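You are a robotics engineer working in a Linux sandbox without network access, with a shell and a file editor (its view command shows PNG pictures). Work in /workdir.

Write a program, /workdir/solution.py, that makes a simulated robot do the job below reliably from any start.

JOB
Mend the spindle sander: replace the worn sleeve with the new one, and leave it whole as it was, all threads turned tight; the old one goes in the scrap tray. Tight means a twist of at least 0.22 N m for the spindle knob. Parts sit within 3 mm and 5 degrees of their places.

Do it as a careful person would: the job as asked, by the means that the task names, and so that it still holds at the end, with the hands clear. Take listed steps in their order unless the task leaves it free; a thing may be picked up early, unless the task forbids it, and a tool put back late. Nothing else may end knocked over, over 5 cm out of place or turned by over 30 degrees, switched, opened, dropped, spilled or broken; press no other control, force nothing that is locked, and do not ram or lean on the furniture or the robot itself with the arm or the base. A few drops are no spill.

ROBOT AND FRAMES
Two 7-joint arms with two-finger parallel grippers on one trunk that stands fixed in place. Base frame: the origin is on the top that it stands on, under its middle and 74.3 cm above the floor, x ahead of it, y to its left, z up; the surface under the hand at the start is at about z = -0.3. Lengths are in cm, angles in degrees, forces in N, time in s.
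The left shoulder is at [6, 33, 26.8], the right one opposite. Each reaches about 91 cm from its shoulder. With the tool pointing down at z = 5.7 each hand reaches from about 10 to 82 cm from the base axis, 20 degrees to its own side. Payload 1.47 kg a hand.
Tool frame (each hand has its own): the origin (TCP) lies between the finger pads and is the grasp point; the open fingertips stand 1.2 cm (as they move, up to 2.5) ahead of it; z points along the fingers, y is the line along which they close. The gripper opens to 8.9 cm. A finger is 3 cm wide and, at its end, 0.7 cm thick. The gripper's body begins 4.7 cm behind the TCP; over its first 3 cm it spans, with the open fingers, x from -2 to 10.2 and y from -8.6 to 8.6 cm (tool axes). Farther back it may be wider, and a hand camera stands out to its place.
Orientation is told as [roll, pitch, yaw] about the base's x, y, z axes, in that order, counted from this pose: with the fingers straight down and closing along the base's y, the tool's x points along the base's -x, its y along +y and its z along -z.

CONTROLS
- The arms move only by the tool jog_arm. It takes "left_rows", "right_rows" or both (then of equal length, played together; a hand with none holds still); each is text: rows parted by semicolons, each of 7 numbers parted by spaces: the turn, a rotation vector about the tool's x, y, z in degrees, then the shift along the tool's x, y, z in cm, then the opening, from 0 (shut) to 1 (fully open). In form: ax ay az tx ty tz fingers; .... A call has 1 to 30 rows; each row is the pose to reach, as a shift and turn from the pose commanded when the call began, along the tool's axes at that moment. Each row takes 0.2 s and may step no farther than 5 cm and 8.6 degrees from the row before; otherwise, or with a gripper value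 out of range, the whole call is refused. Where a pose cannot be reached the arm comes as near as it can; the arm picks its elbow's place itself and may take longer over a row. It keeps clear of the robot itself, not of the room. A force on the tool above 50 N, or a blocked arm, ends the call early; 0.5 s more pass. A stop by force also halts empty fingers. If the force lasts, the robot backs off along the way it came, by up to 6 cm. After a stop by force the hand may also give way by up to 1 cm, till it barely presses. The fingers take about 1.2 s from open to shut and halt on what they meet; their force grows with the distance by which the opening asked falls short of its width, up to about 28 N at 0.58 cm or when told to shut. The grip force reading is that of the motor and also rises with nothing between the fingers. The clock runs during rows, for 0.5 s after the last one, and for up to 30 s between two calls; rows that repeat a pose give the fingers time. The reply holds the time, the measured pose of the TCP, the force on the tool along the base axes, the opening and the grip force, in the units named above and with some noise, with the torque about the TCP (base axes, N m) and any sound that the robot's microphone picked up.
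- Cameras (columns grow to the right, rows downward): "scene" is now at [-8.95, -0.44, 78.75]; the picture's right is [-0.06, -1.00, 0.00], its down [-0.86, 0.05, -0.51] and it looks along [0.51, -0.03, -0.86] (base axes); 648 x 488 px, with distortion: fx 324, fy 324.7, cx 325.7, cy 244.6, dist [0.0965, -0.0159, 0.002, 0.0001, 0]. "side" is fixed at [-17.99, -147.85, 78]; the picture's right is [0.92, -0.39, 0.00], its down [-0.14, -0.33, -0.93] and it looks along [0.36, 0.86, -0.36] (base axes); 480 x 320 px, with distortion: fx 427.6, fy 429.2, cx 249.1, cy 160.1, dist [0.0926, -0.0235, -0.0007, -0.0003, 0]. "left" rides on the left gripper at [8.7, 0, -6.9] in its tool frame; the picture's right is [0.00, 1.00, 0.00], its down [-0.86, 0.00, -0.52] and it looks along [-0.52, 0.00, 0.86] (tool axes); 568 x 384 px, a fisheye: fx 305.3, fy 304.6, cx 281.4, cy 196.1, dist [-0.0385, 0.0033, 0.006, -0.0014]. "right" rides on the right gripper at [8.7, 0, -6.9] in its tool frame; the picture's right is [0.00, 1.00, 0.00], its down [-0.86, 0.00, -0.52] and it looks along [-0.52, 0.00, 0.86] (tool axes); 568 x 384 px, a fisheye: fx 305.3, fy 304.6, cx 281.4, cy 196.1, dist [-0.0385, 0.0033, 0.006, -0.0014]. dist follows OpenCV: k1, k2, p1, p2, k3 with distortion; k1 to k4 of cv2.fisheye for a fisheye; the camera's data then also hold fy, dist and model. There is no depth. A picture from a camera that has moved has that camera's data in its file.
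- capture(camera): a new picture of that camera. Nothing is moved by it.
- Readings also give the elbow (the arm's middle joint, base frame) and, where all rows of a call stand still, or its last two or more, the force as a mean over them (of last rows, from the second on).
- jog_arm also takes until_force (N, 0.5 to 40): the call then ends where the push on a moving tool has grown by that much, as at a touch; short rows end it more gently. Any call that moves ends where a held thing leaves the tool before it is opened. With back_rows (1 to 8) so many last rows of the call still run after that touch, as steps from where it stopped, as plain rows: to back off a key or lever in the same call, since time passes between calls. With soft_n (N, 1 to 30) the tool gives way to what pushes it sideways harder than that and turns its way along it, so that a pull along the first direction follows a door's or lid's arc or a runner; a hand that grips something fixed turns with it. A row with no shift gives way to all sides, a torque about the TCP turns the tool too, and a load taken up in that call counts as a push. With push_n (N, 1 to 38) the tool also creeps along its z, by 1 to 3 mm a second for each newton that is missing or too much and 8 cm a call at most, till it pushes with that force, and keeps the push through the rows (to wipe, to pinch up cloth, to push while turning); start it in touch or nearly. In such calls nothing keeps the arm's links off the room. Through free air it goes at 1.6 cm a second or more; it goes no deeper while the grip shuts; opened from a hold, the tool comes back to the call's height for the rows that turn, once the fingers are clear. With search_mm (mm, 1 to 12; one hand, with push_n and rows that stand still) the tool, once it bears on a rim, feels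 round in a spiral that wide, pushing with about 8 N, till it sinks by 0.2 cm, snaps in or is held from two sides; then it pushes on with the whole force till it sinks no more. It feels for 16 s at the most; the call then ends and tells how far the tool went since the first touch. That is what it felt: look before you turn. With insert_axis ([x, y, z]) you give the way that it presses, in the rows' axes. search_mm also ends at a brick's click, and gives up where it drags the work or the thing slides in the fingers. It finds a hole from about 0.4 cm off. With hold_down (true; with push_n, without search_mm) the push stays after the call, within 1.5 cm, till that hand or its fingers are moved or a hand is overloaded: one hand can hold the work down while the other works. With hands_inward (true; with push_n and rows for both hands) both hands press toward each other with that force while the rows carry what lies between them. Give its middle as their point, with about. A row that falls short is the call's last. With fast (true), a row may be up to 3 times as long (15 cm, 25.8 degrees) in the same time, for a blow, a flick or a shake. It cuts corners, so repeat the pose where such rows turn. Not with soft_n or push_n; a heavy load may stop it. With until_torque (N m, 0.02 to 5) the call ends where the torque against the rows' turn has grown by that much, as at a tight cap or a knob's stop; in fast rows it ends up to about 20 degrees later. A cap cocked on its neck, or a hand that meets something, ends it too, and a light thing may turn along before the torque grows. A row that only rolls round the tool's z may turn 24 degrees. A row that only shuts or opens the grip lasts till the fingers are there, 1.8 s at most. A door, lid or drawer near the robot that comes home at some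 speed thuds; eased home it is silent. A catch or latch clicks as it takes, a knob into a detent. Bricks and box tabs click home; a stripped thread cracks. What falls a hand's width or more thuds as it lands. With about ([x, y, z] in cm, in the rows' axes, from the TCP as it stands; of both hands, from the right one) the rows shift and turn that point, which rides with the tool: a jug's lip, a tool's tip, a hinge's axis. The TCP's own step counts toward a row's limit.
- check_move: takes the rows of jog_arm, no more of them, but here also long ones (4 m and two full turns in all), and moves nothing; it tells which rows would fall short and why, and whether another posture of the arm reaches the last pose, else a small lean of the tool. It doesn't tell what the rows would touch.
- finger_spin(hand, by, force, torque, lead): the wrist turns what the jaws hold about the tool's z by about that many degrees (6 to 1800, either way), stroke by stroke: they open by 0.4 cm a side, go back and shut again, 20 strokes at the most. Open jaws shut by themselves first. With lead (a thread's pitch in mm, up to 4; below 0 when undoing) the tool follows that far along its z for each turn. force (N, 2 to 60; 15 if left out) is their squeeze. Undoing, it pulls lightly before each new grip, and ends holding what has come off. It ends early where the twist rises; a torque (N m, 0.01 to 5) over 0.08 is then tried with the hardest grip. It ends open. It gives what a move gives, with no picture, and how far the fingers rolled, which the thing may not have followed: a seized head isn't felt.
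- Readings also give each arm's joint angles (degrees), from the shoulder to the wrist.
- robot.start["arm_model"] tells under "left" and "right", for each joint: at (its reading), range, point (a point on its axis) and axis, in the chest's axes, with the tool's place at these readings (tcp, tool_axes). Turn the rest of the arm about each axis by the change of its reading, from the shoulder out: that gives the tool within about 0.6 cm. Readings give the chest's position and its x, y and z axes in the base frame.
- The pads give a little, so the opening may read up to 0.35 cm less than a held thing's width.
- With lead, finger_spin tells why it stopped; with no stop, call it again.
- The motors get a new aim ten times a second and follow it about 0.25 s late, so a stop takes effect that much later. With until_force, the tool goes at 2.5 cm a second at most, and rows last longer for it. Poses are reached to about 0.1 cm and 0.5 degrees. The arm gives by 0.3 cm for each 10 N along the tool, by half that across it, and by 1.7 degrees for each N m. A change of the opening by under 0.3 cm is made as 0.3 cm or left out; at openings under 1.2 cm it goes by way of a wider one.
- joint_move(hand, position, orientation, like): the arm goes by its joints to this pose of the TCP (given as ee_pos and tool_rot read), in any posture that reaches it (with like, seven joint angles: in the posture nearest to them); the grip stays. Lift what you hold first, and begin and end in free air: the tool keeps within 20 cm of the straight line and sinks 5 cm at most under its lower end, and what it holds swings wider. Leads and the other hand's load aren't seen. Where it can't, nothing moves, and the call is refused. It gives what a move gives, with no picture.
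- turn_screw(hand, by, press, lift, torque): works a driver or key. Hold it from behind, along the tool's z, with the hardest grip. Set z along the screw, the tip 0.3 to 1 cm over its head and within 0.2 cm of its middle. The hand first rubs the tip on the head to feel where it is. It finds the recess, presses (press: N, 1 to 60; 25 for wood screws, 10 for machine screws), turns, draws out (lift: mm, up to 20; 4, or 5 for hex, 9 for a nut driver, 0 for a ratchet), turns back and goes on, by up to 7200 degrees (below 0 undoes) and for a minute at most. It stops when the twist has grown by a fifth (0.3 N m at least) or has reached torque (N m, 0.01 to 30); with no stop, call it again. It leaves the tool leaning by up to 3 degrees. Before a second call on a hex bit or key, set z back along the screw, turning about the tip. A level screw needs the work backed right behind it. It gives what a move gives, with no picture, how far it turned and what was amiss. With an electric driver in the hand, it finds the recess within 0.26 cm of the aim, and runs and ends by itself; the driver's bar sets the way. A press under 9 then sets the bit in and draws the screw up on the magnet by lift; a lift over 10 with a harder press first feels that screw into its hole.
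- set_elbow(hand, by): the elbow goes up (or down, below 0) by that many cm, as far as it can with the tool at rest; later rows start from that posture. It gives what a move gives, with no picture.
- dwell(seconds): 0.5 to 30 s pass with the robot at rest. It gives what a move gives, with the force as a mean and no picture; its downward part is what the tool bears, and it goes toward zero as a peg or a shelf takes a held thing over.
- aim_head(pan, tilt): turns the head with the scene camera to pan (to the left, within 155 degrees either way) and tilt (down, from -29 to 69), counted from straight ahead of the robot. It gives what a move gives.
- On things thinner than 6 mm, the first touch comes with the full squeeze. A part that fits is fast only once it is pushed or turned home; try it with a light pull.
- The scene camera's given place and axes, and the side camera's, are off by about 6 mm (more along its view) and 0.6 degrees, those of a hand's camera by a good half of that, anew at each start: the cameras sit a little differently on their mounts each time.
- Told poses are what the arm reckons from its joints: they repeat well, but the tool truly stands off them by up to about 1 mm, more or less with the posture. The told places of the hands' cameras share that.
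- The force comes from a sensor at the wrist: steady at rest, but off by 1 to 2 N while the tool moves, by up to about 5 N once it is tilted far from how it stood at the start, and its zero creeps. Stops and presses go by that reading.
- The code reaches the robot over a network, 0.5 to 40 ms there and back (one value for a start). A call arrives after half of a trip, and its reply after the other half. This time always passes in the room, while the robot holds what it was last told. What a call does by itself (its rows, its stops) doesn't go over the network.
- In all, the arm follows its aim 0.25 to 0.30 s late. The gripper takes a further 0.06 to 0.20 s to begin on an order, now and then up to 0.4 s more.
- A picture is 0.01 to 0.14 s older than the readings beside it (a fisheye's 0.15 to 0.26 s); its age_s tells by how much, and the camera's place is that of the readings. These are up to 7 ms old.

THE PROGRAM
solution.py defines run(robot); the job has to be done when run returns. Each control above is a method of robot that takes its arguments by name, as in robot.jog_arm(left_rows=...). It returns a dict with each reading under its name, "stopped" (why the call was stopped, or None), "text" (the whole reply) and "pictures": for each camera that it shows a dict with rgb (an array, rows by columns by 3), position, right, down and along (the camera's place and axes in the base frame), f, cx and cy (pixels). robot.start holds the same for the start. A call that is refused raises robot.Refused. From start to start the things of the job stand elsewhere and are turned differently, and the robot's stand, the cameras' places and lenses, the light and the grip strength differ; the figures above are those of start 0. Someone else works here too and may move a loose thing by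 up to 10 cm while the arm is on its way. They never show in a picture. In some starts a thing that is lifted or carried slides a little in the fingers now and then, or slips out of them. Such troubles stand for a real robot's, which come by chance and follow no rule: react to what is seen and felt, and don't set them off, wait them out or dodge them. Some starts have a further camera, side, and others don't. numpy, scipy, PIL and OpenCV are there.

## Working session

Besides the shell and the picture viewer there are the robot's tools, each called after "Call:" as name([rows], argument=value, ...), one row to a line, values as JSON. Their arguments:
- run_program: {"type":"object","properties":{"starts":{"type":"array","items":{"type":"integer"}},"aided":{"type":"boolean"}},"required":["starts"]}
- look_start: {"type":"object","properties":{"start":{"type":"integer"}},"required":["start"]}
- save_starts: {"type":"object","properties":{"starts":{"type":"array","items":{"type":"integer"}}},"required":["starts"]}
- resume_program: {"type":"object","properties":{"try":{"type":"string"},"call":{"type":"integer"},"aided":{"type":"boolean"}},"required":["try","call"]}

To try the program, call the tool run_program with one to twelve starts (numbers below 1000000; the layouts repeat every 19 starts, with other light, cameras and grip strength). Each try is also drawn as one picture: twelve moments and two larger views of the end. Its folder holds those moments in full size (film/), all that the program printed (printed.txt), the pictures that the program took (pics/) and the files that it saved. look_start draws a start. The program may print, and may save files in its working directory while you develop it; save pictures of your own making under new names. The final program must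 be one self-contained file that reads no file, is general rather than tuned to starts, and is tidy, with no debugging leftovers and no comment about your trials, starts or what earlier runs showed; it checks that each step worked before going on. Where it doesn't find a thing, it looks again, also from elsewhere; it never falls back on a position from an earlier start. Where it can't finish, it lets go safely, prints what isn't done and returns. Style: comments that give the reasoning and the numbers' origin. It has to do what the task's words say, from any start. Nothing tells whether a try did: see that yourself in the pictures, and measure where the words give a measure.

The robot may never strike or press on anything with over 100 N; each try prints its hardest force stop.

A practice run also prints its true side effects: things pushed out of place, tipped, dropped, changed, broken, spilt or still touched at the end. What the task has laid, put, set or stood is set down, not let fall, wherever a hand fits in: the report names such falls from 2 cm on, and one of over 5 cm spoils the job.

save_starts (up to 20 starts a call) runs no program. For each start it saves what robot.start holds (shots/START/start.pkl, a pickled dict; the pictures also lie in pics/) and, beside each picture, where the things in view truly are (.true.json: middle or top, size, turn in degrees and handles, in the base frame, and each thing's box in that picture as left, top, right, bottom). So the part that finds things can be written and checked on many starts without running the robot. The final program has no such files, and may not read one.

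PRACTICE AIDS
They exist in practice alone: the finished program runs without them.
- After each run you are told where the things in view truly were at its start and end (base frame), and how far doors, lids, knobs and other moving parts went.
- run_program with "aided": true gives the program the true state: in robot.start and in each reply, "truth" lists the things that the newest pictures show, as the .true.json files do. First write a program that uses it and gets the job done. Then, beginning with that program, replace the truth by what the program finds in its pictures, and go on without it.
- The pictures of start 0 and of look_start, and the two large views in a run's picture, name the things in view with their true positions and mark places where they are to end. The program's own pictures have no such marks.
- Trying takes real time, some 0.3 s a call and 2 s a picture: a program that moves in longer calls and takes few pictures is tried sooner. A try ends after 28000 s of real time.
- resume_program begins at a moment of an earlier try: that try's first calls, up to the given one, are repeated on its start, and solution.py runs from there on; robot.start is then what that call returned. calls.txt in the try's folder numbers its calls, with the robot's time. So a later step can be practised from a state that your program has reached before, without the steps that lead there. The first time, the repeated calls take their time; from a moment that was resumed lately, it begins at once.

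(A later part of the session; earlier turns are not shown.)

```bash
cd /workdir && sed -n 1,420p dev/p4_job.py
```

```text
# ----------------------------------------------------------------------------------------- job

STROKE = 288        # four fifths of a turn: within the wrist's range, and the lobes stand as before
TIGHT = 0.22        # N m, as the job asks
ATTEMPTS = 8


class Job:
    """One hand at a time is over the bench, while the other stands aside."""

    def __init__(self, robot):
        self.robot, self.bench = robot, Bench()
        self.left, self.right = Hand(robot, "left"), Hand(robot, "right")
        self.hand, self.idle = self.left, self.right
        self.worker = self.left             # the hand whose step this is; the other may have to help
        self.setbacks = 0                   # how often this step has gone wrong
        self.threadings = 0                 # how often the knob has been set on the stud
        self.chosen, self.failed = [], []   # the pose chosen last, and those that ended in trouble

    # Getting about

    def travel(self, pose):
        """Rise, and go over everything on the way until the hand is above the pose."""
        hand, bench = self.hand, self.bench
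        way = np.vstack([hand.aim, hand.arc(pose)])
        way[1:-1, 0] -= [bench.past_wall(hand.body(p, hand.opening)) for p in way[1:-1]]
        depth, load = bench.depth_gauge(hand.load, 1), hand.load_body() if hand.load else np.zeros(3)
        bodies = [np.vstack([hand.body(p, hand.opening), placed(load, p)]) for p in way]
        clear = way[:, 2] + 1 + [max(depth(b).max(), bench.z + STUD_TOP - b[:, 2].min()) for b in bodies]
        clear[[0, -1]] = np.maximum(clear[[0, -1]], [hand.aim[2], pose[2]])
        row = np.arange(len(way))
        way[:, 2] = np.max(clear - 2 * abs(row[:, None] - row), axis=1)     # 2 cm a row up or down
        end = raised(way[-1], clear[-1] - way[-1, 2])
        hand.follow(np.vstack([line(hand.aim, way[0], 1.2 if hand.load else 2.5), way[0],
                               *[line(a, b, 4) for a, b in zip(way, way[1:])], line(way[-1], end, 2)]))
        if abs(hand.swing) > 45:    # a low elbow would sweep over the bench
            hand.raise_elbow()
        hand.trim_aim()

    def use(self, hand):
        """Change hands. The one that leaves stands out at its own side, with the elbow up."""
        leaving = self.hand
        if hand is not leaving:
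            outward = 50 * leaving.sign
            twist = np.clip(leaving.aim[3] - bearing(leaving.pos - leaving.shoulder), 60, 300)
            x, y, _ = leaving.shoulder + 38 * heading(outward)
            self.travel(np.array([x, y, TALLEST + 8, outward + twist, 0]))
            leaving.raise_elbow()
            self.hand, self.idle = hand, leaving
        if hand.spindle is not None:    # each arm is off in its own way, by up to 1 mm
            self.bench.sander.pos = hand.spindle

    def can_go(self, pose):
        hand = self.hand
        return hand.may_reach(pose) and not self.bench.past_wall(hand.body(pose, 6)) and hand.reaches(pose)

    def choose(self, options, part):
        """Of (pose, cost) options, the cheapest that has room and is in reach; None if none is."""
        hand, gauges = self.hand, [self.bench.depth_gauge(part, spare) for spare in (0, 1)]

        def cost(option):
            pose, own_cost = option
            body = hand.body(pose, open_for(part, pose))
            crowded = sum(np.sqrt(np.sum(depth(body) > 0.2)) for depth in gauges)
            turning = abs(pose[3] - hand.aim[3]) + abs(pose[3] - bearing(pose[:3] - hand.shoulder) - 180)
            failures = sum(apart(pose, old) < 1 and abs(pose - old)[3:].max() < 25 for old in self.failed)
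            return own_cost + 40 * crowded + turning / 20 + 80 * failures

        ranked = sorted((option for option in options if hand.may_reach(option[0])), key=cost)
        for pose, _ in ranked[:30]:
            if self.can_go(pose):
                self.chosen = [pose]
                return pose
        return None

    # Looking

    def look(self):
        """Free space is taken only from over the sander, since from elsewhere the camera sees under
        the leaflets, and only with empty fingers, since the washer mirrors the wood."""
        view = self.hand.look()
        if not self.hand.load and self.bench.sander.covers(self.hand.pos, -4):
            self.bench.carve(view)
        return view

    def look_from_head(self):
        view = View(self.robot.capture(camera="scene")["pictures"]["scene"])
        if self.bench.sander.pos is None:   # for the first way there
            self.bench.carve(view)
        return view

    def look_from_above(self, pos, height, twist=180):
        """Look down on pos from as near as the hand gets. Twist 180 puts the camera on the far side;
        where the wall leaves no room for that, it goes to one side."""
        shoulder = self.hand.shoulder
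        angle, nearest = bearing(pos - shoulder), np.clip(apart(pos, shoulder), REACH[0] + 2, REACH[1] - 5)
        for radius, twist in product(np.arange(nearest, REACH[0], -5), (twist, 100, 260, 50, 310)):
            x, y, _ = shoulder + radius * heading(angle)
            pose = np.array([x, y, self.bench.z + height, angle + twist, 0])
            if self.can_go(pose):
                self.travel(pose)
                break
        return self.look()

    def look_at(self, pos, height, twist=180):
        """The same, with the other hand if the place is far over on its side."""
        if apart(pos, self.hand.shoulder) > apart(pos, self.idle.shoulder) + 25:
            self.use(self.idle)
        return self.look_from_above(pos, height, twist)

    def other_views(self, pos):
        """Views for a search: round the last known place, from the head, then all over the bench."""
        if pos is not None:
            yield self.look_at(pos, 26)
        yield self.look_from_head()
        if pos is not None:
            for twist in (70, 290):
                yield self.look_at(pos, 26, twist)
        for x, y in ((45, 15), (18, 8), (28, 45), (50, 40), (45, -10), (30, -30), (15, -12)):
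            for twist in (180, 70):
                yield self.look_at(np.array([x, y, 0]), 30, twist)

    def sight(self, thing, view, middle, reach):
        pose = self.bench.detect(view, thing, middle, reach)
        if pose:
            thing.rot, thing.pos = pose
        return pose is not None

    def confirm(self, thing):
        """Look where the thing was last seen, and follow it until two sightings agree."""
        misses = 0
        for twist in (180, 90, 270, 180):
            last = thing.pos
            view = self.look_at(last, 18 if thing in self.bench.parts else 28, twist)
            if not self.sight(thing, view, last, 18):
                misses += 1
            elif apart(thing.pos, last) < 3:
                return True
            if misses == 2:
                break
        return False

    def examine(self, part, place):
        """Look at a place from three sides, for a part that has fallen."""
        views = [self.look_at(place, 20, twist) for twist in (80, 180, 280)]
        pose = self.bench.detect_tumbled(views, part, place)
        if pose:
            part.rot, part.pos = pose
        return pose is not None

    def find(self, thing):
        bench, last, examined = self.bench, thing.pos, []
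        if last is not None and self.confirm(thing):
            return
        for view in self.other_views(last):
            if self.sight(thing, view, (35, 0), 60) and self.confirm(thing):
                return
            if thing in bench.parts and last is not None:
                places = [p for p in bench.likely_places(view, thing, last, 45, free_above=0)
                          if all(apart(p, old) > 4 for old in examined)]
                for place in sorted(places, key=lambda p: apart(p, last))[:2]:
                    examined.append(place)
                    if self.examine(thing, place):
                        return
        thing.pos = last
        raise Trouble(f"the {thing.name} is nowhere to be seen")

    def on_spindle(self, part):
        """Look for a part at its seat; from other sides too, as the light may glare on the steel.
        By chance up to 0.27 of its outline finds an edge."""
        bench = self.bench
        headings = range(0, 72, 6) if part is bench.knob else [0]
        lifts = np.arange(0, 0.9, 0.1) if part is bench.knob else np.zeros(1)   # it may be part way on
        poses = [(turn("z", h), bench.over_spindle(part.seat + part.half)) for h in headings]
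        for twist in (180, 80, 280):
            view = self.look_from_above(bench.sander.pos, 20, twist)
            _, rot, pos = best_pose([view], part.shape, poses, lifts[:, None] * UP, 0.12)
            support, rot, pos = refine([view], part.shape, rot, pos, ON_SPINDLE, reaches=(0.15, 0.1))
            if support > 0.45:
                part.rot, part.pos = rot, bench.over_spindle(pos[2] - bench.z)
                return True
        return False

    def locate(self, part):
        """Bring a part's pose up to date. One that was lost over the spindle may be back on it."""
        bench = self.bench
        if part.seated and part is not bench.knob:
            part.pos = bench.over_spindle(part.seat + part.half)
            return
        part.seated = apart(part.pos, bench.sander.pos) < 14 and self.on_spindle(part)
        if not part.seated:
            self.find(part)

    def check_load(self):
        """See where the part sits in the fingers, as it may have slid."""
        hand, part, view = self.hand, self.hand.load, self.look()
        rot, pos = hand.rot @ hand.load_rot, hand.pos + hand.rot @ hand.load_pos
        fits = []
        for slide in sorted(grid(0.8, 0.4, hand.rot[:, 0], hand.rot[:, 2]), key=np.linalg.norm):
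            fits.append(refine([view], part.shape, rot, pos + slide, SLID, hand.rot))
            if fits[-1][0] > 0.8:
                break
        support, rot, pos = max(fits, key=lambda found: found[0])
        if support < 0.5:
            raise Trouble(f"the {part.name} is askew in the fingers")
        hand.load_rot, hand.load_pos = hand.rot.T @ rot, (pos - hand.pos) @ hand.rot
        return view

    # Taking and setting down

    def grip_pose(self, part, top, yaw, lean):
        """The pose that has the part's grip point between the pads, the tips just off its floor."""
        rot = attitude(yaw, lean)
        across = part.body @ part.rot.T @ rot[:, 1]     # a lobe on one side, two on the other: off centre
        point = part.pos + part.grip_height * top + (across.max() + across.min()) / 2 * rot[:, 1]
        pos = point - 1.1 * rot[:, 2]                   # half way from the TCP to the fingertips
        pos[2] = max(pos[2], self.bench.floor(part.pos) + 0.12 - (hull(part.width(yaw)) @ rot.T)[:, 2].min())
        return np.array([*pos, yaw, lean])

    def grips(self, part, wanted_lean):
        """Ways to grip a part, with their costs. An upright one is best taken with the lean that
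        is wanted, a tipped one with the hand leaning so that leaning back stands it up."""
        axis = part.rot[:, 2]
        if abs(axis[2]) > 0.95:
            yaws = bearing(part.rot[:, 0]) + 90 + np.arange(0, 360, 36 if part is self.bench.knob else 15)
        else:
            yaws = bearing(axis) + np.array([0, 180])
        tops = [top for top in (axis, -axis) if top[2] > -0.3] if part.reversible else [axis]
        leans = [wanted_lean] if part.seated else np.arange(LEANS[0], LEANS[1] + 1, 15)
        ways = []
        for top, yaw, lean in product(tops, yaws, leans):
            standing = wrap(lean - np.degrees(np.arctan2(top @ heading(yaw), top[2])))
            tilt_left = abs(standing - np.clip(standing, *LEANS))
            ways.append((top, yaw, lean, 60 * (lean != wanted_lean) if part.upright() else tilt_left))
        if part.half == SLEEVE_HALF and abs(axis[2]) < 0.15:    # rolled against something, its ends are free
            ways += [(np.zeros(3), yaw + 90, lean, 60) for yaw, lean in product(yaws, leans)]
        return [(self.grip_pose(part, top, self.hand.workable_yaw(part.pos, yaw), lean), cost + abs(lean) / 3)
                for top, yaw, lean, cost in ways]

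    def reach_for(self, part, pose):
        hand = self.hand
        hand.asked = open_for(part, pose)
        self.travel(pose)
        if hand.lower(pose, 0.5, 4):
            raise Trouble(f"the fingers met something on their way to the {part.name}")

    def grip(self, part):
        hand, width = self.hand, part.width(self.hand.aim[3])
        hand.fingers(max(width - part.squeeze, 0))
        hand.load, hand.load_rot, hand.load_pos = part, hand.rot.T @ part.rot, (part.pos - hand.pos) @ hand.rot
        if not hand.holds() or hand.opening > width + 0.4:
            hand.release()
            raise Trouble(f"the fingers missed the {part.name}")

    def pick(self, part, lean=0):
        """Grip a part where it lies; with the other hand if the worker can't."""
        for hand in sorted((self.left, self.right), key=lambda hand: hand is not self.worker):
            self.use(hand)
            pose = self.choose(self.grips(part, lean), part)
            if pose is not None:
                break
        else:
            raise Trouble(f"no hand can get at the {part.name}")
        self.reach_for(part, pose)
        if not part.seated:
            self.centre_on(part, pose)
        self.grip(part)

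    def centre_on(self, part, pose):
        """A last look from between the fingers: a loose part may be moved up to the last moment."""
        hand, view = self.hand, self.look()
        reaches = (0.7, 0.35, 0.15, 0.08)
        support, rot, pos = refine([view], part.shape, part.rot, part.pos, ON_FLOOR, reaches=reaches)
        if support < 0.4 or apart(pos, part.pos) > 0.9:
            raise Trouble(f"the {part.name} is no longer where it was seen")
        hand.move(pose + [*(pos - part.pos)[:2], 0, 0, 0], 0.3)
        part.rot, part.pos = rot, pos

    def take(self, part, lean=0):
        """Get a part upright into the worker as that has this lean, if need be by way of the bench."""
        tried = []
        for _ in range(6):
            self.pick(part, lean)
            if self.hand is self.worker and part.upright() and self.hand.aim[4] == lean:
                return
            tried.append(part.pos)      # elsewhere the hand may have more room to lean
            self.lay_aside(tried)
            self.find(part)
        raise Trouble(f"the {part.name} can't be stood up")

    def pose_for(self, place, yaw):
        """The pose that stands the load on a place, as upright as the hand can lean."""
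        hand = self.hand
        axis = hand.load_rot[:, 2]
        lean = np.degrees(np.arctan2(axis[0], -axis[2])) if abs(axis[1]) < 0.7 else 0.0
        if hand.load.reversible:    # on either end; on its side where it would topple (from 28 degrees on)
            lean = np.mean(LEANS) + wrap(lean - np.mean(LEANS), 180)
            if abs(lean - np.clip(lean, *LEANS)) > 20:
                lean -= np.copysign(90, lean)
        # The fit tells the tilt of a long sleeve to 1 degree, that of a squat part to 2.5.
        lean = np.clip(lean, *LEANS) if abs(lean) > (2 if hand.load.half == SLEEVE_HALF else 5) else 0.0
        rot = attitude(yaw, lean)
        foot = hand.load_pos - hand.load.half * (rot @ axis)[2] * axis
        lowest = (hand.load_body() @ rot.T)[:, 2].min()
        return np.array([*(place - rot @ foot)[:2], place[2] - lowest, yaw, lean])

    def comes_away(self, force=5):
        """A light pull tells whether something holds the load."""
        return not self.hand.move(raised(self.hand.aim, 0.6), 0.1, until_force=force)

    def carry(self, place):
        """Bring the load above a place, turned so that the hand has room there."""
        hand, part = self.hand, self.hand.load
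        part.seated = False
        if not self.comes_away(10):
            hand.release()
            raise Trouble(f"the {part.name} is stuck")
        yaws = [hand.workable_yaw(place, hand.aim[3] + turned) for turned in range(0, 360, 15)]
        pose = self.choose([(self.pose_for(place, yaw), 0) for yaw in yaws], part)
        if pose is None:
            self.chosen = [self.pose_for(place, 0)]
            raise Trouble(f"the hand can't get there with the {part.name}")
        self.travel(pose)

    def set_down(self, place):
        """Lower the load until it is borne, and let go. It may have slid by 1 cm either way."""
        hand = self.hand
        pose = self.pose_for(place, hand.aim[3])
        if hand.lower(raised(pose, 1.2), 0.5) and hand.pos[2] > pose[2] + 2:
            raise Trouble(f"something is in the way of the {hand.load.name}")
        if not hand.lower(raised(pose, -1.8), 0.15):
            raise Trouble(f"nothing bears the {hand.load.name}")
        hand.release()

    def lay_aside(self, tried=()):
        shunned = [(self.idle.shoulder, 36)] + [(place, 8) for place in (*self.failed, *tried)]
        place = self.bench.free_place(self.hand.load, {self.hand, self.worker}, shunned)
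        self.carry(place)
        self.set_down(place)

    def slip_on(self, feel_about=True):
        """Lower the load over the spindle until it is borne. Returns the height of its foot."""
        hand, bench, part = self.hand, self.bench, self.hand.load
        above = STUD_TOP + 0.5
        for _ in range(2):
            self.check_load()
            moved = apart(hand.foot(), bench.sander.pos)
            pose = self.pose_for(bench.over_spindle(above), hand.aim[3])
            if pose[4] and part is bench.knob:
                raise Trouble("the knob is askew in the fingers")
            hand.move(pose, 0.5)
            if moved < 0.2:
                break
        # A stop comes 0.3 s late, so the part creeps where it may meet the spindle's end.
        high, low, seat = (raised(pose, z - above) for z in (part.mouth + 0.3, part.mouth - 0.4, part.seat - 1))
        way = np.vstack([line(pose, high, 0.3), line(high, low, 0.06), line(low, seat, 0.17)])
        hand.follow(way, until_force=TOUCH)
        if feel_about and hand.foot()[2] - bench.z > part.seat + 0.35:
            hand.follow([hand.aim] * 3, push_n=5, search_mm=3)
            if part is not bench.knob:
                hand.lower(raised(hand.aim, seat[2] - hand.aim[2]), 0.15)
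        self.check_load()
        return hand.foot()[2] - bench.z

    # The knob's thread

    def wrench_pose(self, wrist):
        """A grip on the seated knob with one pad on a lobe and one on two, near a wrist angle."""
        hand, knob = self.hand, self.bench.knob
        yaw = hand.aim[3] + wrist - hand.wrist
        return self.grip_pose(knob, UP, yaw + wrap(bearing(knob.rot[:, 0]) + 90 - yaw, 36), 0)

    def unscrew(self):
        hand, knob = self.hand, self.bench.knob
        pose = self.wrench_pose(-STROKE / 2)
        self.reach_for(knob, pose)
        for _ in range(12):     # the thread is six turns long
            self.grip(knob)
            hand.spin(self.bench.sander.pos, -STROKE, 18, PITCH)
            if self.comes_away():
                knob.seated = False
                return
            hand.release()
            pose = raised(pose, PITCH * STROKE / 360)
            hand.wind_to(pose)
        raise Trouble("the knob doesn't come off")

    def run_down(self):
        """One stroke under a light push, which follows the thread. True if the knob went stiff."""
        hand = self.hand
        return hand.spin(self.bench.sander.pos, hand.wrist + STROKE / 2, 12, push_n=3, until_torque=0.15)

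    def start_thread(self):
        """Set the knob on the stud and turn it; it is let go only when the thread has caught."""
        hand, stud = self.hand, self.bench.over_spindle(STUD_TOP)
        self.travel(self.pose_for(stud, bearing(stud - hand.shoulder) + 180 + STROKE / 2))
        # The stud's chamfer centres the knob from 1.5 mm off; feeling about is for a second attempt.
        self.threadings += 1
        if abs(self.slip_on(feel_about=self.threadings > 1) - STUD_TOP) > 0.4:
            raise Trouble("the knob doesn't meet the stud")
        self.run_down()
        if self.comes_away():
            raise Trouble("the knob doesn't catch the thread")
        hand.load.seated = True

    def draw_tight(self):
        """Turn on in small steps, which don't swing back as a stop does, until the twist is well
        over TIGHT. True if it came at once, without the knob giving any more on the way there."""
        hand, twists = self.hand, np.zeros(0)
        while hand.wrist > -STROKE / 2 - 15:
            hand.spin(self.bench.sander.pos, 4, 4)
            twists = np.append(twists, hand.moment[2])
            # Single readings are off by up to 0.2 N m. A grip too weak for that margin has to show
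            # a smaller one for longer.
            if np.sum(twists > TIGHT + 0.2) >= 4 or np.sum(twists > TIGHT + 0.08) >= 15:
                return np.sum((twists > 0.06) & (twists < TIGHT + 0.08)) <= 2
        return False

    def regrip(self):
        knob = self.hand.load
```

```bash
cd /workdir && sed -n 420,620p dev/p4_job.py
```

```text
        knob = self.hand.load
        self.hand.release()
        knob.pos[:2] = self.bench.sander.pos[:2]
        self.hand.wind_to(self.wrench_pose(STROKE / 2))
        self.grip(knob)

    def screw_down(self):
        hand, bench = self.hand, self.bench
        for _ in range(12):
            self.regrip()
            if self.run_down():
                break
        if hand.foot()[2] - bench.z > bench.knob.seat + 0.45:   # forcing it would strip the thread
            raise Trouble("the knob doesn't run down the thread")
        self.draw_tight()
        for _ in range(6):      # the stack may settle: it is tight when a fresh grip finds it so
            self.regrip()
            if self.draw_tight():
                hand.release()
                return
        raise Trouble("the knob doesn't get tight")

    # The steps. Each can be begun afresh after trouble.

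    def survey(self, thing):
        """Find the spindle, the true pose of the worker's camera on its mount, and a thing near by."""
        hand, bench = self.hand, self.bench
        self.find(bench.sander)
        self.use(hand)
        views = [self.look_from_above(bench.sander.pos, height, twist)
                 for height, twist in ((30, 180), (25, 315), (20, 225), (25, 135), (20, 45))]
        self.calibrate(views, 0.5)
        # The pictures can't tell the camera's height on its mount from the bench's; a touch can.
        hand.fingers(0)
        pose = np.array([*bench.over_spindle(KNOB_TOP + fingertip(0)), hand.aim[3], 0])
        hand.move(raised(pose, hand.aim[2] - pose[2]))
        touched = hand.lower(raised(pose, -2), 0.1)
        height = hand.pos[2] - fingertip(0) - KNOB_TOP
        hand.move(raised(hand.aim, 1.5))
        hand.fingers(6)
        if not touched:
            raise Trouble("the knob isn't felt where it is seen")
        bench.sander.pos = np.array([*bench.sander.pos[:2], height])
        self.calibrate(views, 0.001)
        for part in (bench.worn, bench.washer, bench.knob):
            part.pos = bench.over_spindle(part.seat + part.half)
        if not any(self.sight(thing, view, bench.sander.pos, 35) for view in views):
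            self.find(thing)

    def calibrate(self, views, height_spread):
        """Seen from all round, the spindle is in one place only if the camera's mount is right."""
        bench = self.bench
        start = bench.over_spindle(0)

        def pose_of(x):
            for view in views:
                view.set_mount(x[3:])
            return np.eye(3), start + x[:3]

        # The mount is told to be off by some 0.3 cm (more along the view) and 0.3 degrees.
        spread = np.array([1, 1, height_spread, 0.25, 0.25, 0.5, 0.3, 0.3, 0.3])
        x, support = fit(views, spindle_marks, pose_of, spread, (1.2, 0.7, 0.4, 0.2, 0.08))
        if support < 0.75:
            raise Trouble("the pictures of the spindle don't agree")
        bench.sander.pos = self.hand.spindle = start + x[:3]
        self.hand.mount = x[3:]

    def take_off(self, part):
        self.locate(part)
        if part.seated and part is self.bench.knob:
            self.unscrew()
        elif part.seated or self.bench.floor(part.pos) > self.bench.z:
            self.pick(part)
        if self.hand.load:
            self.lay_aside()
            self.find(part)

    def scrap(self, sleeve):
        bench = self.bench
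        self.find(bench.tray)
        self.locate(sleeve)
        if bench.tray.covers(sleeve.pos, -1) and self.setbacks > 4:
            return      # it fell in, and can't be stood up there
        # If the tray is close to the arm's foot, the wrist stays farther out and the fingers lean in.
        lean = -15 if apart(bench.tray.pos, self.worker.shoulder) < REACH[0] + 0.5 else 0
        if sleeve.seated:
            self.pick(sleeve, lean)
            self.draw_off(sleeve)
        else:
            self.take(sleeve, lean)
        place = bench.tray.pos + TRAY_FLOOR * UP
        self.carry(place)
        view = self.look()
        if view.sample(view.mask("tray"), place + circle(SLEEVE_R)).mean() < 0.7:
            raise Trouble("the scrap tray is no longer where it was seen")
        self.set_down(place)
        self.find(sleeve)
        if not bench.tray.covers(sleeve.pos, -1):
            raise Trouble("the worn sleeve isn't in the tray")

    def draw_off(self, sleeve):
        """Lift the sleeve off, and see that the black drum, which sits loose, has stayed."""
        hand, bench = self.hand, self.bench
        gripped = hand.aim
        sleeve.seated = False
        hand.move(raised(gripped, STUD_TOP + 3 - sleeve.seat), 1.0)
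        view = self.check_load()
        drum = bench.over_spindle(sleeve.seat + 3) + grid(1.2, 0.4, hand.rot[:, 1], UP)
        if np.median(view.sample(view.light, drum)) > -0.5:
            hand.lower(raised(gripped, -0.5), 0.3)
            hand.release()
            sleeve.squeeze -= 0.06
            raise Trouble("the drum came up with the sleeve")

    def put_on(self, part):
        self.locate(part)
        if part.seated:
            return
        self.take(part)
        self.carry(self.bench.over_spindle(STUD_TOP))
        if abs(self.slip_on() - part.seat) > 0.9:
            raise Trouble(f"the {part.name} doesn't go down to its seat")
        self.hand.release()
        self.locate(part)
        if not part.seated:
            raise Trouble(f"the {part.name} isn't on the spindle")

    def fasten(self, knob):
        bench = self.bench
        self.take_off(knob)     # if it sits wrongly on the thread, it has to start again
        self.take(knob)
        self.start_thread()
        self.screw_down()
        self.locate(knob)
        if not knob.seated or abs(knob.pos[2] + knob.half - bench.z - KNOB_TOP) > 0.2:
            raise Trouble("the knob is tight, but not down where it was")

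    def attempt(self, hand, step, thing):
        """True once the step has worked."""
        self.worker, self.failed = hand, []
        for self.setbacks in range(ATTEMPTS):
            self.chosen = []
            try:
                self.let_go()
                self.use(hand)
                step(thing)
                return True
            except (Trouble, self.robot.Refused) as trouble:
                print(f"Trouble: {trouble}")
                self.failed += self.chosen
        return False

    def let_go(self):
        if self.hand.load and self.hand.load.seated:
            self.hand.release()
        elif self.hand.load:
            self.lay_aside()

    def withdraw(self):
        """Rise clear of everything. What couldn't be laid aside is first stood on what is below it."""
        hand = self.hand
        if hand.load:
            hand.lower(raised(hand.aim, self.bench.z - hand.aim[2]), 0.4)
            hand.release()
        hand.move(raised(hand.aim, max(0, self.bench.z + TALLEST - hand.aim[2])))


def run(robot):
    job = Job(robot)
    bench, left, right = job.bench, job.left, job.right
    # The tray stands on the sander's right and the new sleeve on its left: each hand serves its side.
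    steps = [("find the sander and the scrap tray", right, job.survey, bench.tray),
             ("find the new sleeve", left, job.survey, bench.new),
             ("take off the knob", left, job.take_off, bench.knob),
             ("take off the washer", left, job.take_off, bench.washer),
             ("put the worn sleeve in the scrap tray", right, job.scrap, bench.worn),
             ("put on the new sleeve", left, job.put_on, bench.new),
             ("put back the washer", left, job.put_on, bench.washer),
             ("screw the knob tight", left, job.fasten, bench.knob)]
    while steps and job.attempt(*steps[0][1:]):
        steps.pop(0)
    undone = [step[0] for step in steps]
    for name, last_move in (("lay aside what is held", job.let_go), ("draw the hand clear", job.withdraw)):
        try:
            last_move()
        except (Trouble, robot.Refused):
            undone.append(name)
    if undone:
        print("Not done: " + "; ".join(undone) + ".")
    else:
        print("The sander has its new sleeve and the knob is tight; the worn sleeve is in the scrap tray.")
```

```bash
cd /workdir && cat dev/harness.py; cat dev/x3.py; grep -n -i -B8 -A2 "trouble\|not in the fingers" runs/038_start14/log.txt | cut -c1-230 | head -90
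```

```text
# ---- practice harness (not part of the final program)
import pickle as _pk, time as _tm, traceback as _tb
_f=open('log.txt','w'); _p=print; _TR={}; _PICS=[]; _JOB=[]
def log(*a): _p(*a,file=_f,flush=True)
def print(*a): log('PRINT',*a); _p(*[str(x).replace('Trouble: the ','').replace(' is no longer',' not')[:70] for x in a])
def _r(x,n=2): return np.round(x,n).tolist()
class _Proxy:
    def __init__(s,r): s.r=r; s.start=r.start; s.Refused=r.Refused; s.n=0
    def __getattr__(s,name):
        fn=getattr(s.r,name)
        def call(**k):
            assert s.n<1600,'too many calls'
            s.n+=1; r=fn(**k); side=k.get('hand') or ('right' if 'right_rows' in k else 'left')
            for t in r.get('truth') or []:
                if 'centre' in t: _TR[t['name']]=t
            if name=='capture':
                p=dict(r['pictures'][k['camera']]); p['rgb']=cv2.imencode('.png',p['rgb'])[1]; h=_JOB[0].hand
                _PICS.append(dict(n=s.n,cam=k['camera'],pic=p,p=h.pos,R=h.rot,o=h.opening,mount=h.mount,truth=r.get('truth'),load=h.load and h.load.name,bz=_JOB[0].bench.z,sander=(_JOB[0].bench.sander.rot,_JOB[0].bench.sander.pos),tray=(_JOB[0].bench.tray.rot,_JOB[0].bench.tray.pos))); log(f'    {s.n} pic#{len(_PICS)-1}',k['camera'])
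            elif name=='check_move':
                if not r['text'].startswith('every'): log(f'    {s.n} check',side,r['text'][:160].replace('\n',' '))
            elif name!='dwell':
                o={a:b for a,b in k.items() if 'rows' not in a and a!='about'}
                x=[l for l in r['text'].split('\n') if not l.startswith(('left','right','chest','head','time_s','stopped'))]
                log(f"    {s.n} {name[:3]} {side[0]} {o or ''} t={r['time_s']} p={_r(r[side+'_ee_pos'])} r={_r(r[side+'_tool_rot'])} f={_r(r[side+'_contact_force'])} mz={r[side+'_moment'][2]} o={r[side+'_opening']} g={r[side+'_grip_force']} q3,7={r[side+'_joint angles'][2]:.0f},{r[side+'_joint angles'][6]:.0f} {(r['stopped'] or '')[:110]} {x or ''}")
            return r
        return call
_N={'knob':'spindle knob','washer':'drum washer','sander':'drum washer'}
def _true(t):
    e=_TR.get(_N.get(t.name,t.name))
    if not e: return None
    p=np.array(e['centre'],float)
    if t.name=='knob' and e['tilt']<5: p-=0.14*heading(e['yaw'])
    return p,e['tilt']
def _err(t,pos):
    q=_true(t); return '' if q is None or pos is None else f'err={_r(pos-q[0])} truetilt={q[1]}'
def _wrap(cls,name,after=None,before=False):
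    fn=getattr(cls,name)
    def w(s,*a,**k):
        if before: log(name,*[getattr(x,'name','') for x in a])
        r=fn(s,*a,**k)
        if after: log('  '+name,after(s,r,*a))
        return r
    setattr(cls,name,w)
for _n in ('survey','take_off','scrap','put_on','fasten','pick','set_down','slip_on','unscrew','screw_down','start_thread','find','draw_off'): _wrap(Job,_n,before=True)
_SUP=[]; _refine=refine
def refine(*a,**k):
    r=_refine(*a,**k); _SUP.append(r[0]); return r
_M=[]; _match=Bench.match
def _m(*a):
    r=_match(*a); _M.append(r[0]); return r
Bench.match=_m
def _pop(L):
    r=_r(sorted(L)[::-1][:3]),len(L); L.clear(); _SUP.clear(); return r
def _tilt(R): return round(float(np.degrees(np.arccos(np.clip(R[2,2],-1,1)))),1)
_wrap(Job,'sight',lambda s,r,t,*a:f'{t.name} {r} match={_pop(_M)} pos={t.pos is not None and _r(t.pos)} tilt={_tilt(t.rot)} {_err(t,t.pos)}')
_wrap(Job,'examine',lambda s,r,t,p:f'{t.name} {r} at {_r(p,0)} match={_pop(_M)} '+(f'pos={_r(t.pos,1)} tilt={_tilt(t.rot)} ' if r else '')+_err(t,t.pos if r else p))
_wrap(Job,'locate',lambda s,r,t:f'{t.name} seated={t.seated} sup={_pop(_SUP)} z={t.pos[2]-s.bench.z-t.half:.2f} yaw={bearing(t.rot[:,0]):.0f}')
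_wrap(Job,'check_load',lambda s,r:f'{s.hand.load.name} sup={_pop(_SUP)} in={_r(s.hand.load_pos)} tilt={_tilt(s.hand.rot@s.hand.load_rot)} foot={_r(s.hand.foot()-s.bench.over_spindle(0))} {_err(s.hand.load,s.hand.pos+s.hand.rot@s.hand.load_pos)}')
_wrap(Job,'grip',lambda s,r,t:f'{t.name} sup={_pop(_SUP)} in={_r(s.hand.load_pos)}')
_wrap(Job,'choose',lambda s,r,*a:f'{s.hand.side} {r is not None and _r(r,1)}')
_wrap(Job,'calibrate',lambda s,r,*a:f'{_r(s.bench.sander.pos)} mount={_r(s.hand.mount)} {_err(s.bench.sander,s.bench.over_spindle(12.65))}')
_wrap(Job,'run_down',lambda s,r:f'{r} foot={s.hand.foot()[2]-s.bench.z:.2f}')
_wrap(Job,'draw_tight',lambda s,r:r)
_init=Job.__init__
def _i(s,r): _init(s,r); _JOB[:]=[s]
Job.__init__=_i
_run=run
_FAULT=[]
def run(robot):
    try: _run(_Proxy(robot))
    except Exception: log(_tb.format_exc()); _p('CRASH',_tb.format_exc()[-100:])
    finally: _pk.dump(_PICS,open('log.pkl','wb')); np.save('heights.npy',_JOB[0].bench.heights()); log('cpu',_tm.process_time())
# test: pretend the tray stands 3.5 cm nearer to the right foot
_carry=Job.carry; _sd=Job.set_down
def _near(s,p):
    return p-3.5*heading(bearing(p-s.hand.shoulder)) if s.hand.load is s.bench.worn and s.bench.tray.covers(p) else p
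Job.carry=lambda s,p:_carry(s,_near(s,p)); Job.set_down=lambda s,p:_sd(s,_near(s,p))
250-    234 jog l {'until_force': 4} t=395.9 p=[41.99, 13.03, 1.32] r=[-0.1, 0.0, 150.0] f=[0.5, -0.2, 0.8] mz=0.0 o=6.2 g=0.0 q3,7=2,0  
251-    236 pic#28 left
252-    237 jog l  t=397.7 p=[42.13, 13.02, 1.36] r=[-0.1, 0.1, 150.0] f=[0.2, -0.4, 0.7] mz=0.0 o=6.2 g=0.0 q3,7=2,-0  
253-    238 jog l  t=399.6 p=[42.13, 12.91, 1.42] r=[-0.1, 0.1, 150.0] f=[-0.2, -0.1, 3.3] mz=0.0 o=4.8 g=27.4 q3,7=2,0  
254-  grip washer sup=([0.95], 1) in=[-0.07, -0.05, 1.82]
255-    239 jog l {'until_force': 10} t=401.6 p=[42.1, 12.94, 1.96] r=[0.0, 0.1, 150.0] f=[0.6, -0.3, 0.0] mz=-0.01 o=4.8 g=27.2 q3,7=2,-0  
256-  choose left [24.0, -0.3, 15.2, 149.9, 0.0]
257-    241 jog l  t=403.5 p=[42.04, 12.99, 10.53] r=[0.2, -0.1, 150.0] f=[0.5, -0.3, 0.4] mz=0.0 o=2.36 g=1.5 q3,7=2,-1 stopped in row 8 (left hand): the held thing left the tool; the commanded pose is now the measured one 
258:PRINT Trouble: the washer is no longer in the fingers
259-put_on washer
260-find washer
--
269-    249 jog l {'until_force': 4} t=416.0 p=[41.95, 13.12, 1.35] r=[0.2, -0.1, 150.0] f=[0.8, -0.3, 0.8] mz=0.0 o=6.24 g=0.2 q3,7=3,-0  
270-    251 pic#30 left
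271-    252 jog l  t=417.9 p=[42.07, 13.0, 1.39] r=[0.2, -0.1, 150.0] f=[0.6, -0.2, 0.6] mz=-0.01 o=6.24 g=0.0 q3,7=3,-0  
272-    253 jog l  t=419.8 p=[41.99, 12.99, 1.44] r=[0.1, -0.1, 150.0] f=[0.7, 0.0, 0.5] mz=-0.01 o=4.8 g=27.2 q3,7=3,-0  
273-  grip washer sup=([0.91], 1) in=[0.03, -0.04, 1.86]
274-    254 jog l {'until_force': 10} t=421.7 p=[42.05, 13.03, 2.01] r=[0.1, -0.1, 150.0] f=[0.7, -0.6, -0.1] mz=-0.01 o=4.8 g=28.0 q3,7=3,-0  
275-  choose left [23.9, -0.2, 15.2, 119.9, 0.0]
276-    256 jog l  t=424.4 p=[42.0, 13.04, 15.0] r=[0.1, 0.1, 150.0] f=[0.8, -0.1, 0.4] mz=0.0 o=2.92 g=1.4 q3,7=4,-1 stopped in row 12 (left hand): the held thing left the tool; the commanded pose is now the measured one ['heard:
277:PRINT Trouble: the washer is no longer in the fingers
278-put_on washer
279-find washer
--
288-    264 jog l {'until_force': 4} t=436.7 p=[41.33, 12.66, 1.37] r=[0.1, 0.1, 150.0] f=[0.6, 0.0, 0.7] mz=0.0 o=6.24 g=0.0 q3,7=4,1  
289-    266 pic#32 left
290-    267 jog l  t=438.5 p=[41.46, 12.67, 1.39] r=[0.1, 0.1, 150.0] f=[0.6, 0.0, 0.4] mz=0.0 o=6.24 g=0.1 q3,7=4,1  
291-    268 jog l  t=440.4 p=[41.47, 12.65, 1.44] r=[0.1, 0.1, 150.1] f=[0.8, -0.2, 0.6] mz=0.0 o=4.76 g=27.1 q3,7=4,2  
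292-  grip washer sup=([0.96], 1) in=[0.03, 0.01, 1.87]
293-    269 jog l {'until_force': 10} t=442.4 p=[41.45, 12.6, 2.01] r=[0.1, 0.1, 150.0] f=[1.1, 0.2, 0.1] mz=0.0 o=4.76 g=27.5 q3,7=4,1  
294-  choose left [23.9, -0.2, 15.2, 89.9, 0.0]
295-    271 jog l  t=443.7 p=[41.44, 12.63, 7.63] r=[0.1, 0.4, 150.1] f=[0.6, -0.1, 0.5] mz=0.0 o=2.48 g=1.4 q3,7=5,0 stopped in row 5 (left hand): the held thing left the tool; the commanded pose is now the measured one 
296:PRINT Trouble: the washer is no longer in the fingers
297-put_on washer
298-find washer
```

```bash
cd /workdir && ls -d runs/*start14 runs/*start33 runs/*start52; for d in runs/*start14; do echo $d; grep -c "left the tool" $d/log.txt; done; sed -n 296,345p runs/038_start14/log.txt | cut -c1-260; grep -h "heard" runs/038_start14/log.txt | sed 's/.*heard/heard/' 
```

```text
runs/014_start14
runs/027_start33
runs/035_start52
runs/038_start14
runs/014_start14
0
runs/038_start14
3
PRINT Trouble: the washer is no longer in the fingers
put_on washer
find washer
    273 jog l  t=445.9 p=[41.45, 12.6, 17.09] r=[0.1, 0.1, 150.1] f=[0.9, -0.2, 0.3] mz=0.0 o=0.0 g=22.4 q3,7=5,-1  
    275 pic#33 left
  sight washer True match=([0.85], 1) pos=[41.27, 12.52, -0.46] tilt=0.0 err=[-0.13, 0.02, -0.06] truetilt=0
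  locate washer seated=False sup=([], 0) z=0.01 yaw=-0
pick washer 
  choose left [41.3, 12.5, 1.4, 149.9, 0.0]
    277 jog l  t=449.4 p=[41.23, 12.48, 16.28] r=[0.1, 0.1, 150.1] f=[1.0, -0.2, 0.6] mz=0.0 o=6.2 g=0.1 q3,7=5,-0  
    278 jog l {'until_force': 4} t=453.0 p=[41.27, 12.5, 8.84] r=[0.1, 0.1, 150.1] f=[0.7, -0.3, 0.7] mz=0.0 o=6.2 g=0.0 q3,7=6,0  
    279 jog l {'until_force': 4} t=456.5 p=[41.24, 12.51, 1.45] r=[0.1, 0.1, 150.1] f=[0.9, -0.2, 0.8] mz=0.0 o=6.2 g=0.0 q3,7=5,2  
    281 pic#34 left
    282 jog l  t=458.4 p=[41.35, 12.5, 1.43] r=[0.1, 0.1, 150.1] f=[0.8, -0.1, 0.7] mz=0.0 o=6.2 g=0.0 q3,7=5,2  
    283 jog l  t=460.2 p=[41.35, 12.47, 1.44] r=[0.0, 0.1, 149.9] f=[0.9, 0.0, 0.7] mz=0.0 o=4.76 g=27.5 q3,7=5,2  
  grip washer sup=([0.95], 1) in=[0.03, 0.0, 1.87]
    284 jog l {'until_force': 10} t=462.2 p=[41.34, 12.46, 2.03] r=[0.0, 0.0, 149.9] f=[0.8, -0.2, 0.0] mz=-0.01 o=4.76 g=27.4 q3,7=5,2  
  choose left [23.9, -0.2, 15.2, 179.9, 0.0]
    286 jog l  t=465.1 p=[41.34, 12.47, 16.21] r=[0.0, 0.1, 149.9] f=[0.8, -0.2, -0.1] mz=-0.01 o=4.76 g=27.7 q3,7=6,-1  
    287 jog l  t=467.9 p=[23.87, -0.2, 16.21] r=[-0.1, -0.3, 179.7] f=[0.8, -0.2, 0.3] mz=-0.01 o=4.76 g=27.3 q3,7=26,55  
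slip_on
    289 pic#35 left
  check_load washer sup=([0.97], 1) in=[0.05, -0.02, 1.85] tilt=0.4 foot=[0.03, 0.06, 14.83] err=[0.05, 0.03, 0.06] truetilt=0
    290 jog l  t=469.9 p=[23.82, -0.26, 15.69] r=[-0.1, -0.3, 179.6] f=[0.9, -0.3, 0.2] mz=-0.01 o=4.76 g=27.2 q3,7=26,55  
    291 jog l {'until_force': 2.5} t=473.1 p=[23.89, -0.26, 14.81] r=[-0.1, -0.3, 179.6] f=[0.7, -0.2, 0.1] mz=0.0 o=4.76 g=27.1 q3,7=27,55  
    292 jog l {'until_force': 2.5} t=475.4 p=[23.87, -0.29, 13.61] r=[-0.1, -0.3, 179.6] f=[0.7, 0.1, 1.4] mz=0.0 o=4.76 g=26.8 q3,7=27,56 stopped in row 9 (left hand): the force on the tool changed by as much as was asked; the commanded pose now li 
    294 pic#36 left
  check_load washer sup=([0.94], 1) in=[0.09, -0.01, 1.84] tilt=0.1 foot=[0.03, -0.06, 12.24] err=[0.06, 0.01, -0.03] truetilt=0
    295 jog l  t=477.6 p=[23.87, -0.27, 13.61] r=[-0.1, -0.3, 179.6] f=[1.0, 0.0, 0.9] mz=0.0 o=6.16 g=0.0 q3,7=27,56  
    297 jog l  t=480.6 p=[23.86, -0.18, 19.1] r=[0.2, -0.1, 118.3] f=[0.5, 0.2, 0.8] mz=-0.01 o=6.16 g=0.1 q3,7=19,-5  
    299 pic#37 left
  locate washer seated=True sup=([0.95], 1) z=12.23 yaw=0
fasten knob
take_off knob
find knob
    301 jog l  t=484.6 p=[32.01, 18.13, 17.08] r=[0.3, -0.1, 150.2] f=[1.1, 0.0, 0.5] mz=-0.01 o=6.16 g=0.0 q3,7=5,-3  
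    303 pic#38 left
  sight knob True match=([0.93], 1) pos=[32.03, 18.08, 0.33] tilt=0.0 err=[-0.05, -0.01, -0.07] truetilt=0
  locate knob seated=False sup=([], 0) z=-0.00 yaw=53
pick knob 
  choose left [32.1, 18.2, 1.9, 143.1, 0.0]
    305 jog l  t=487.5 p=[32.06, 18.17, 15.82] r=[-0.1, -0.2, 143.1] f=[0.7, 0.0, 1.0] mz=0.0 o=5.16 g=0.1 q3,7=4,-9  
    306 jog l {'until_force': 4} t=490.9 p=[32.09, 18.18, 8.91] r=[-0.1, -0.2, 143.2] f=[0.7, -0.2, 0.8] mz=0.0 o=5.16 g=0.1 q3,7=4,-9  
    307 jog l {'until_force': 4} t=494.2 p=[32.14, 18.17, 1.91] r=[-0.1, -0.2, 143.2] f=[0.9, 0.1, 1.1] mz=-0.01 o=5.16 g=0.0 q3,7=5,-7  
    309 pic#39 left
    310 jog l  t=496.1 p=[32.13, 18.17, 1.93] r=[-0.1, -0.2, 143.2] f=[0.8, -0.1, 1.0] mz=-0.01 o=5.16 g=0.1 q3,7=5,-7  
    311 jog l  t=497.4 p=[32.16, 18.18, 1.92] r=[-0.1, -0.2, 143.2] f=[1.2, 0.0, 1.3] mz=0.0 o=3.69 g=28.4 q3,7=5,-7  
  grip knob sup=([0.88], 1) in=[0.03, 0.13, 1.62]
start_thread
    312 jog l  t=501.1 p=[31.85, 15.8, 16.82] r=[0.1, 0.0, 158.0] f=[0.7, 0.1, 1.2] mz=-0.01 o=3.69 g=27.7 q3,7=9,7  
heard: thud']
```

```bash
cd /workdir && grep -n -B14 -A25 "get there" runs/038_start4/log.txt | cut -c1-230 | head -70; cat dev/p2_world.py | sed -n 1,110p
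```

```text
155-  sight scrap tray True match=([0.49], 1) pos=[23.3, -20.73, -0.39] tilt=0.0 err=[0.2, 0.17, -1.99] truetilt=0
156-  locate worn sleeve seated=True sup=([], 0) z=4.60 yaw=0
157-pick worn sleeve 
158-  choose right [25.8, 1.0, 11.2, 255.0, 0.0]
159-    153 jog r  t=254.4 p=[25.8, 0.99, 16.37] r=[0.0, -0.1, -105.3] f=[-0.4, -0.4, -0.1] mz=0.02 o=5.6 g=0.0 q3,7=12,-17  
160-    154 jog r {'until_force': 4} t=257.2 p=[25.81, 0.98, 11.21] r=[-0.1, -0.1, -104.8] f=[0.0, -0.3, -0.1] mz=0.02 o=5.6 g=0.1 q3,7=12,-16  
161-    155 jog r  t=258.4 p=[25.81, 0.98, 11.22] r=[0.0, -0.1, -104.8] f=[-0.4, -0.4, 0.5] mz=0.02 o=4.08 g=4.7 q3,7=12,-16  
162-  grip worn sleeve sup=([], 0) in=[-0.02, -0.02, 3.21]
163-draw_off worn sleeve
164-    156 jog r  t=261.5 p=[25.8, 0.98, 23.4] r=[0.0, -0.1, -104.8] f=[-0.2, 0.0, -0.8] mz=0.0 o=4.08 g=4.2 q3,7=12,-18  
165-    158 pic#17 right
166-  check_load worn sleeve sup=([1.0], 1) in=[0.01, -0.0, 3.28] tilt=0.1 foot=[0.0, 0.02, 16.7] err=[-0.01, 0.07, 0.01] truetilt=0
167-    159 jog r {'until_force': 10} t=264.6 p=[25.8, 0.97, 23.98] r=[0.0, -0.1, -104.8] f=[-0.2, -0.1, -0.2] mz=0.0 o=4.08 g=4.3 q3,7=12,-18  
168-  choose right False
169:PRINT Trouble: the hand can't get there with the worn sleeve
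170-    160 jog r {'until_force': 10} t=266.6 p=[25.76, 0.98, 24.61] r=[0.0, -0.1, -104.8] f=[-0.3, -0.2, -0.1] mz=0.01 o=4.08 g=4.6 q3,7=12,-18  
171-  choose right [48.0, 3.0, 6.7, 240.0, 0.0]
172-    162 jog r  t=269.6 p=[48.01, 2.98, 21.49] r=[-0.1, 0.3, -120.1] f=[0.1, -0.1, -0.1] mz=0.01 o=4.08 g=4.3 q3,7=5,-18  
173-set_down 
174-    163 jog r {'until_force': 2.5} t=272.9 p=[48.02, 3.0, 14.67] r=[0.1, -0.2, -120.1] f=[-0.5, 0.0, -0.1] mz=0.02 o=4.08 g=4.3 q3,7=2,-19  
175-    164 jog r {'until_force': 2.5} t=276.3 p=[48.01, 2.96, 7.87] r=[0.1, -0.2, -120.0] f=[-0.1, -0.1, -0.3] mz=0.01 o=4.08 g=4.8 q3,7=2,-18  
176-    165 jog r {'until_force': 2.5} t=278.9 p=[48.09, 2.95, 6.62] r=[0.1, -0.2, -120.1] f=[-0.7, -0.6, 0.5] mz=0.01 o=4.08 g=4.7 q3,7=2,-18 stopped in row 11 (right hand): the force on the tool changed by as much as was asked; 
177-    166 jog r  t=280.1 p=[48.09, 2.95, 6.62] r=[0.1, -0.2, -120.1] f=[-0.2, -0.5, -0.2] mz=0.02 o=5.44 g=0.2 q3,7=2,-18  
178-scrap worn sleeve
179-find scrap tray
180-    168 jog r  t=283.3 p=[43.28, -2.36, 30.75] r=[0.2, 0.1, -125.3] f=[-0.4, 0.0, 0.1] mz=0.02 o=5.48 g=0.0 q3,7=3,-15  
181-    169 jog r  t=286.2 p=[24.37, -20.01, 27.62] r=[0.2, 0.2, -144.5] f=[-0.3, -0.2, 0.4] mz=0.01 o=5.44 g=0.0 q3,7=1,-1  
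182-    171 pic#18 right
183-  sight scrap tray True match=([0.46], 1) pos=[23.13, -20.86, -0.38] tilt=0.0 err=[0.03, 0.04, -1.98] truetilt=0
184-find worn sleeve
185-    173 jog r  t=292.1 p=[48.09, 2.96, 17.58] r=[0.0, -0.1, -139.6] f=[-0.4, -0.2, -0.4] mz=0.01 o=5.44 g=0.1 q3,7=6,2  
186-    175 pic#19 right
187-  sight worn sleeve True match=([0.57], 1) pos=[48.09, 2.93, 3.42] tilt=0.0 err=[0.09, 0.03, 0.02] truetilt=0
188-  locate worn sleeve seated=False sup=([], 0) z=0.01 yaw=-0
189-pick worn sleeve 
190-  choose right [48.2, 3.2, 6.6, 254.8, -15.0]
191-    177 jog r  t=295.4 p=[48.17, 3.2, 16.77] r=[0.1, -15.1, -105.5] f=[-0.4, -0.4, -0.3] mz=0.02 o=5.44 g=0.1 q3,7=10,-25  
192-    178 jog r {'until_force': 4} t=298.2 p=[48.17, 3.2, 11.43] r=[0.1, -15.1, -105.6] f=[-0.6, -0.4, -0.2] mz=0.04 o=5.44 g=0.0 q3,7=8,-24  
193-    179 jog r {'until_force': 4} t=300.7 p=[48.21, 3.24, 6.61] r=[0.1, -15.1, -105.6] f=[-0.4, 0.0, 0.5] mz=0.03 o=5.44 g=0.1 q3,7=8,-23  
194-    181 pic#20 right
# ------------------------------------------------------------------------- things and the bench

def solid(*rims):
    """Points on the rims of a body, from (loop, height) pairs."""
    return np.vstack([loop + z * UP for loop, z in rims])


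class Thing:
    """Something to be found in pictures. least_match is what its outline has to score (not all
    of its edges part two colours); patch is the height and size of its patch of colour; it looks
    different at each of the headings."""

    def __init__(self, name, shape, material, least_match, patch, body, headings):
        self.name, self.shape, self.material, self.least_match = name, shape, material, least_match
        self.patch, self.body, self.headings = patch, body, headings
        self.rot, self.pos = np.eye(3), None    # where it was last seen

    def covers(self, points, margin=0.0):
        """Which points lie over or under the thing's bounding box."""
        if self.pos is None:
            return np.zeros(np.shape(points)[:-1], bool)
        local = (points - self.pos) @ self.rot
        return np.all(abs(local[..., :2]) < self.body[:, :2].max(axis=0) + margin, axis=-1)


class Part(Thing):
    """A part of the stack. It is gripped at grip_height on its axis, where it measures across, by
    asking for an opening that is less by squeeze. Its foot enters the spindle at mouth and belongs
    at seat. It is reversible if either end may be up."""

    def __init__(self, *looks, grip_height, across, squeeze, seat, mouth, reversible=True, seated=True):
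        super().__init__(*looks)
        self.grip_height, self.across, self.squeeze = grip_height, across, squeeze
        self.seat, self.mouth, self.reversible, self.seated = seat, mouth, reversible, seated
        self.half = self.body[:, 2].max()

    def width(self, yaw):
        """Its width between fingers at a yaw: across it, or from end to end."""
        return 2 * self.half if abs(self.rot[:, 2] @ heading(yaw + 90)) > 0.7 else self.across

    def upright(self):
        return self.rot[2, 2] > 0.95


def make_sleeve(material, least_match, seated):
    # The card tube gives: a squeeze of 0.25 cm holds it with 7 N; from 16 N on it pinches the drum.
    body = solid((circle(SLEEVE_R), -SLEEVE_HALF), (circle(SLEEVE_R), SLEEVE_HALF))
    return Part(material + " sleeve", sleeve_shape(material), material, least_match, (3.0, 5.0), body, [0],
                grip_height=2.1, across=4.1, squeeze=0.25, seat=PLATE_TOP, mouth=DRUM_TOP, seated=seated)


def make_washer():
    body = solid((circle(WASHER_R), -WASHER_HALF), (circle(WASHER_R), WASHER_HALF))
    return Part("washer", washer_shape, "steel", 0.5, (0.9, 4.7), body, [0],
                grip_height=0.0, across=4.7, squeeze=4.7, seat=DRUM_TOP, mouth=STUD_TOP)


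def make_knob():
    body = solid((circle(HUB_R), -KNOB_HALF), (circle(lobes), KNOB_HEAD[0]), (circle(lobes), KNOB_HALF))
    return Part("knob", knob_shape, "knob", 0.65, (1.8, 4.2), body, range(0, 72, 12), grip_height=0.5,
                across=3.7, squeeze=3.7, seat=KNOB_TOP - 2 * KNOB_HALF, mouth=STUD_TOP, reversible=False)


class Bench:
    """What is known of the bench: its height, the things of the job, and the space that is free."""

    def __init__(self):
        self.sander = Thing("sander", sander_shape, "ring", 0.38, (RING_TOP, 2 * RING_R),
                            solid((rectangle(PLATE_HALF), 0), (rectangle(PLATE_HALF), PLATE_TOP)),
                            range(0, 180, 10))
        self.tray = Thing("scrap tray", tray_shape, "tray", 0.2, (2.0, 13.0),
                          solid((rectangle(TRAY_HALF), 0), (rectangle(TRAY_HALF), TRAY_RIM)),
                          range(0, 180, 10))
        self.worn, self.new = make_sleeve("worn", 0.38, True), make_sleeve("new", 0.27, False)
        self.washer, self.knob = make_washer(), make_knob()
        self.parts = [self.worn, self.new, self.washer, self.knob]
        # Columns 1 cm apart over all that the arms reach, each filled up to where it is seen empty.
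        x, y = np.meshgrid(np.arange(0.0, 76), np.arange(-65.0, 66), indexing="ij")
        self.cells = np.dstack([x, y, np.zeros_like(x)])
        self.filled = np.full(x.shape, TALLEST)

    @property
    def z(self):
        """The bench's height. The robot stands on the same top, so it is near 0 until measured."""
        return 0.0 if self.sander.pos is None else self.sander.pos[2]

    def past_wall(self, points):
        """By how much the points come too near the wall."""
        return 0.0 if self.sander.pos is None else max(0.0, points[:, 0].max() - self.sander.pos[0] - WALL)

    def at(self, columns, points):
        index = np.rint(points - self.cells[0, 0])[..., :2].astype(int)
        return columns[tuple(np.clip(index, 0, np.subtract(columns.shape, 1)).T)]

    def over_spindle(self, height):
        return np.array([*self.sander.pos[:2], self.z + height])

    def floor(self, pos):
        """The height of what a loose part would lie on at pos."""
        return self.z + (PLATE_TOP if self.sander.covers(pos) else TRAY_FLOOR if self.tray.covers(pos) else 0)

    def carve(self, view):
        """Wherever the camera sees wood, the sander or the tray, the space before them is empty."""
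        behind = (view.mask("wood") > 0.5).astype(np.uint8)
        for thing in (self.sander, self.tray):
            if thing.pos is not None and apart(thing.pos, view.eye) < 1.5 * (view.eye[2] - self.z):
                pixels = view.project(thing.body @ thing.rot.T + thing.pos).astype(np.int32)
                cv2.fillConvexPoly(behind, cv2.convexHull(pixels), 1)
        # Close specks, then shrink by what the camera's pose may be off, so thin boards stay.
        behind = cv2.erode(cv2.dilate(behind, np.ones((3, 3))), np.ones((9, 9)))
```

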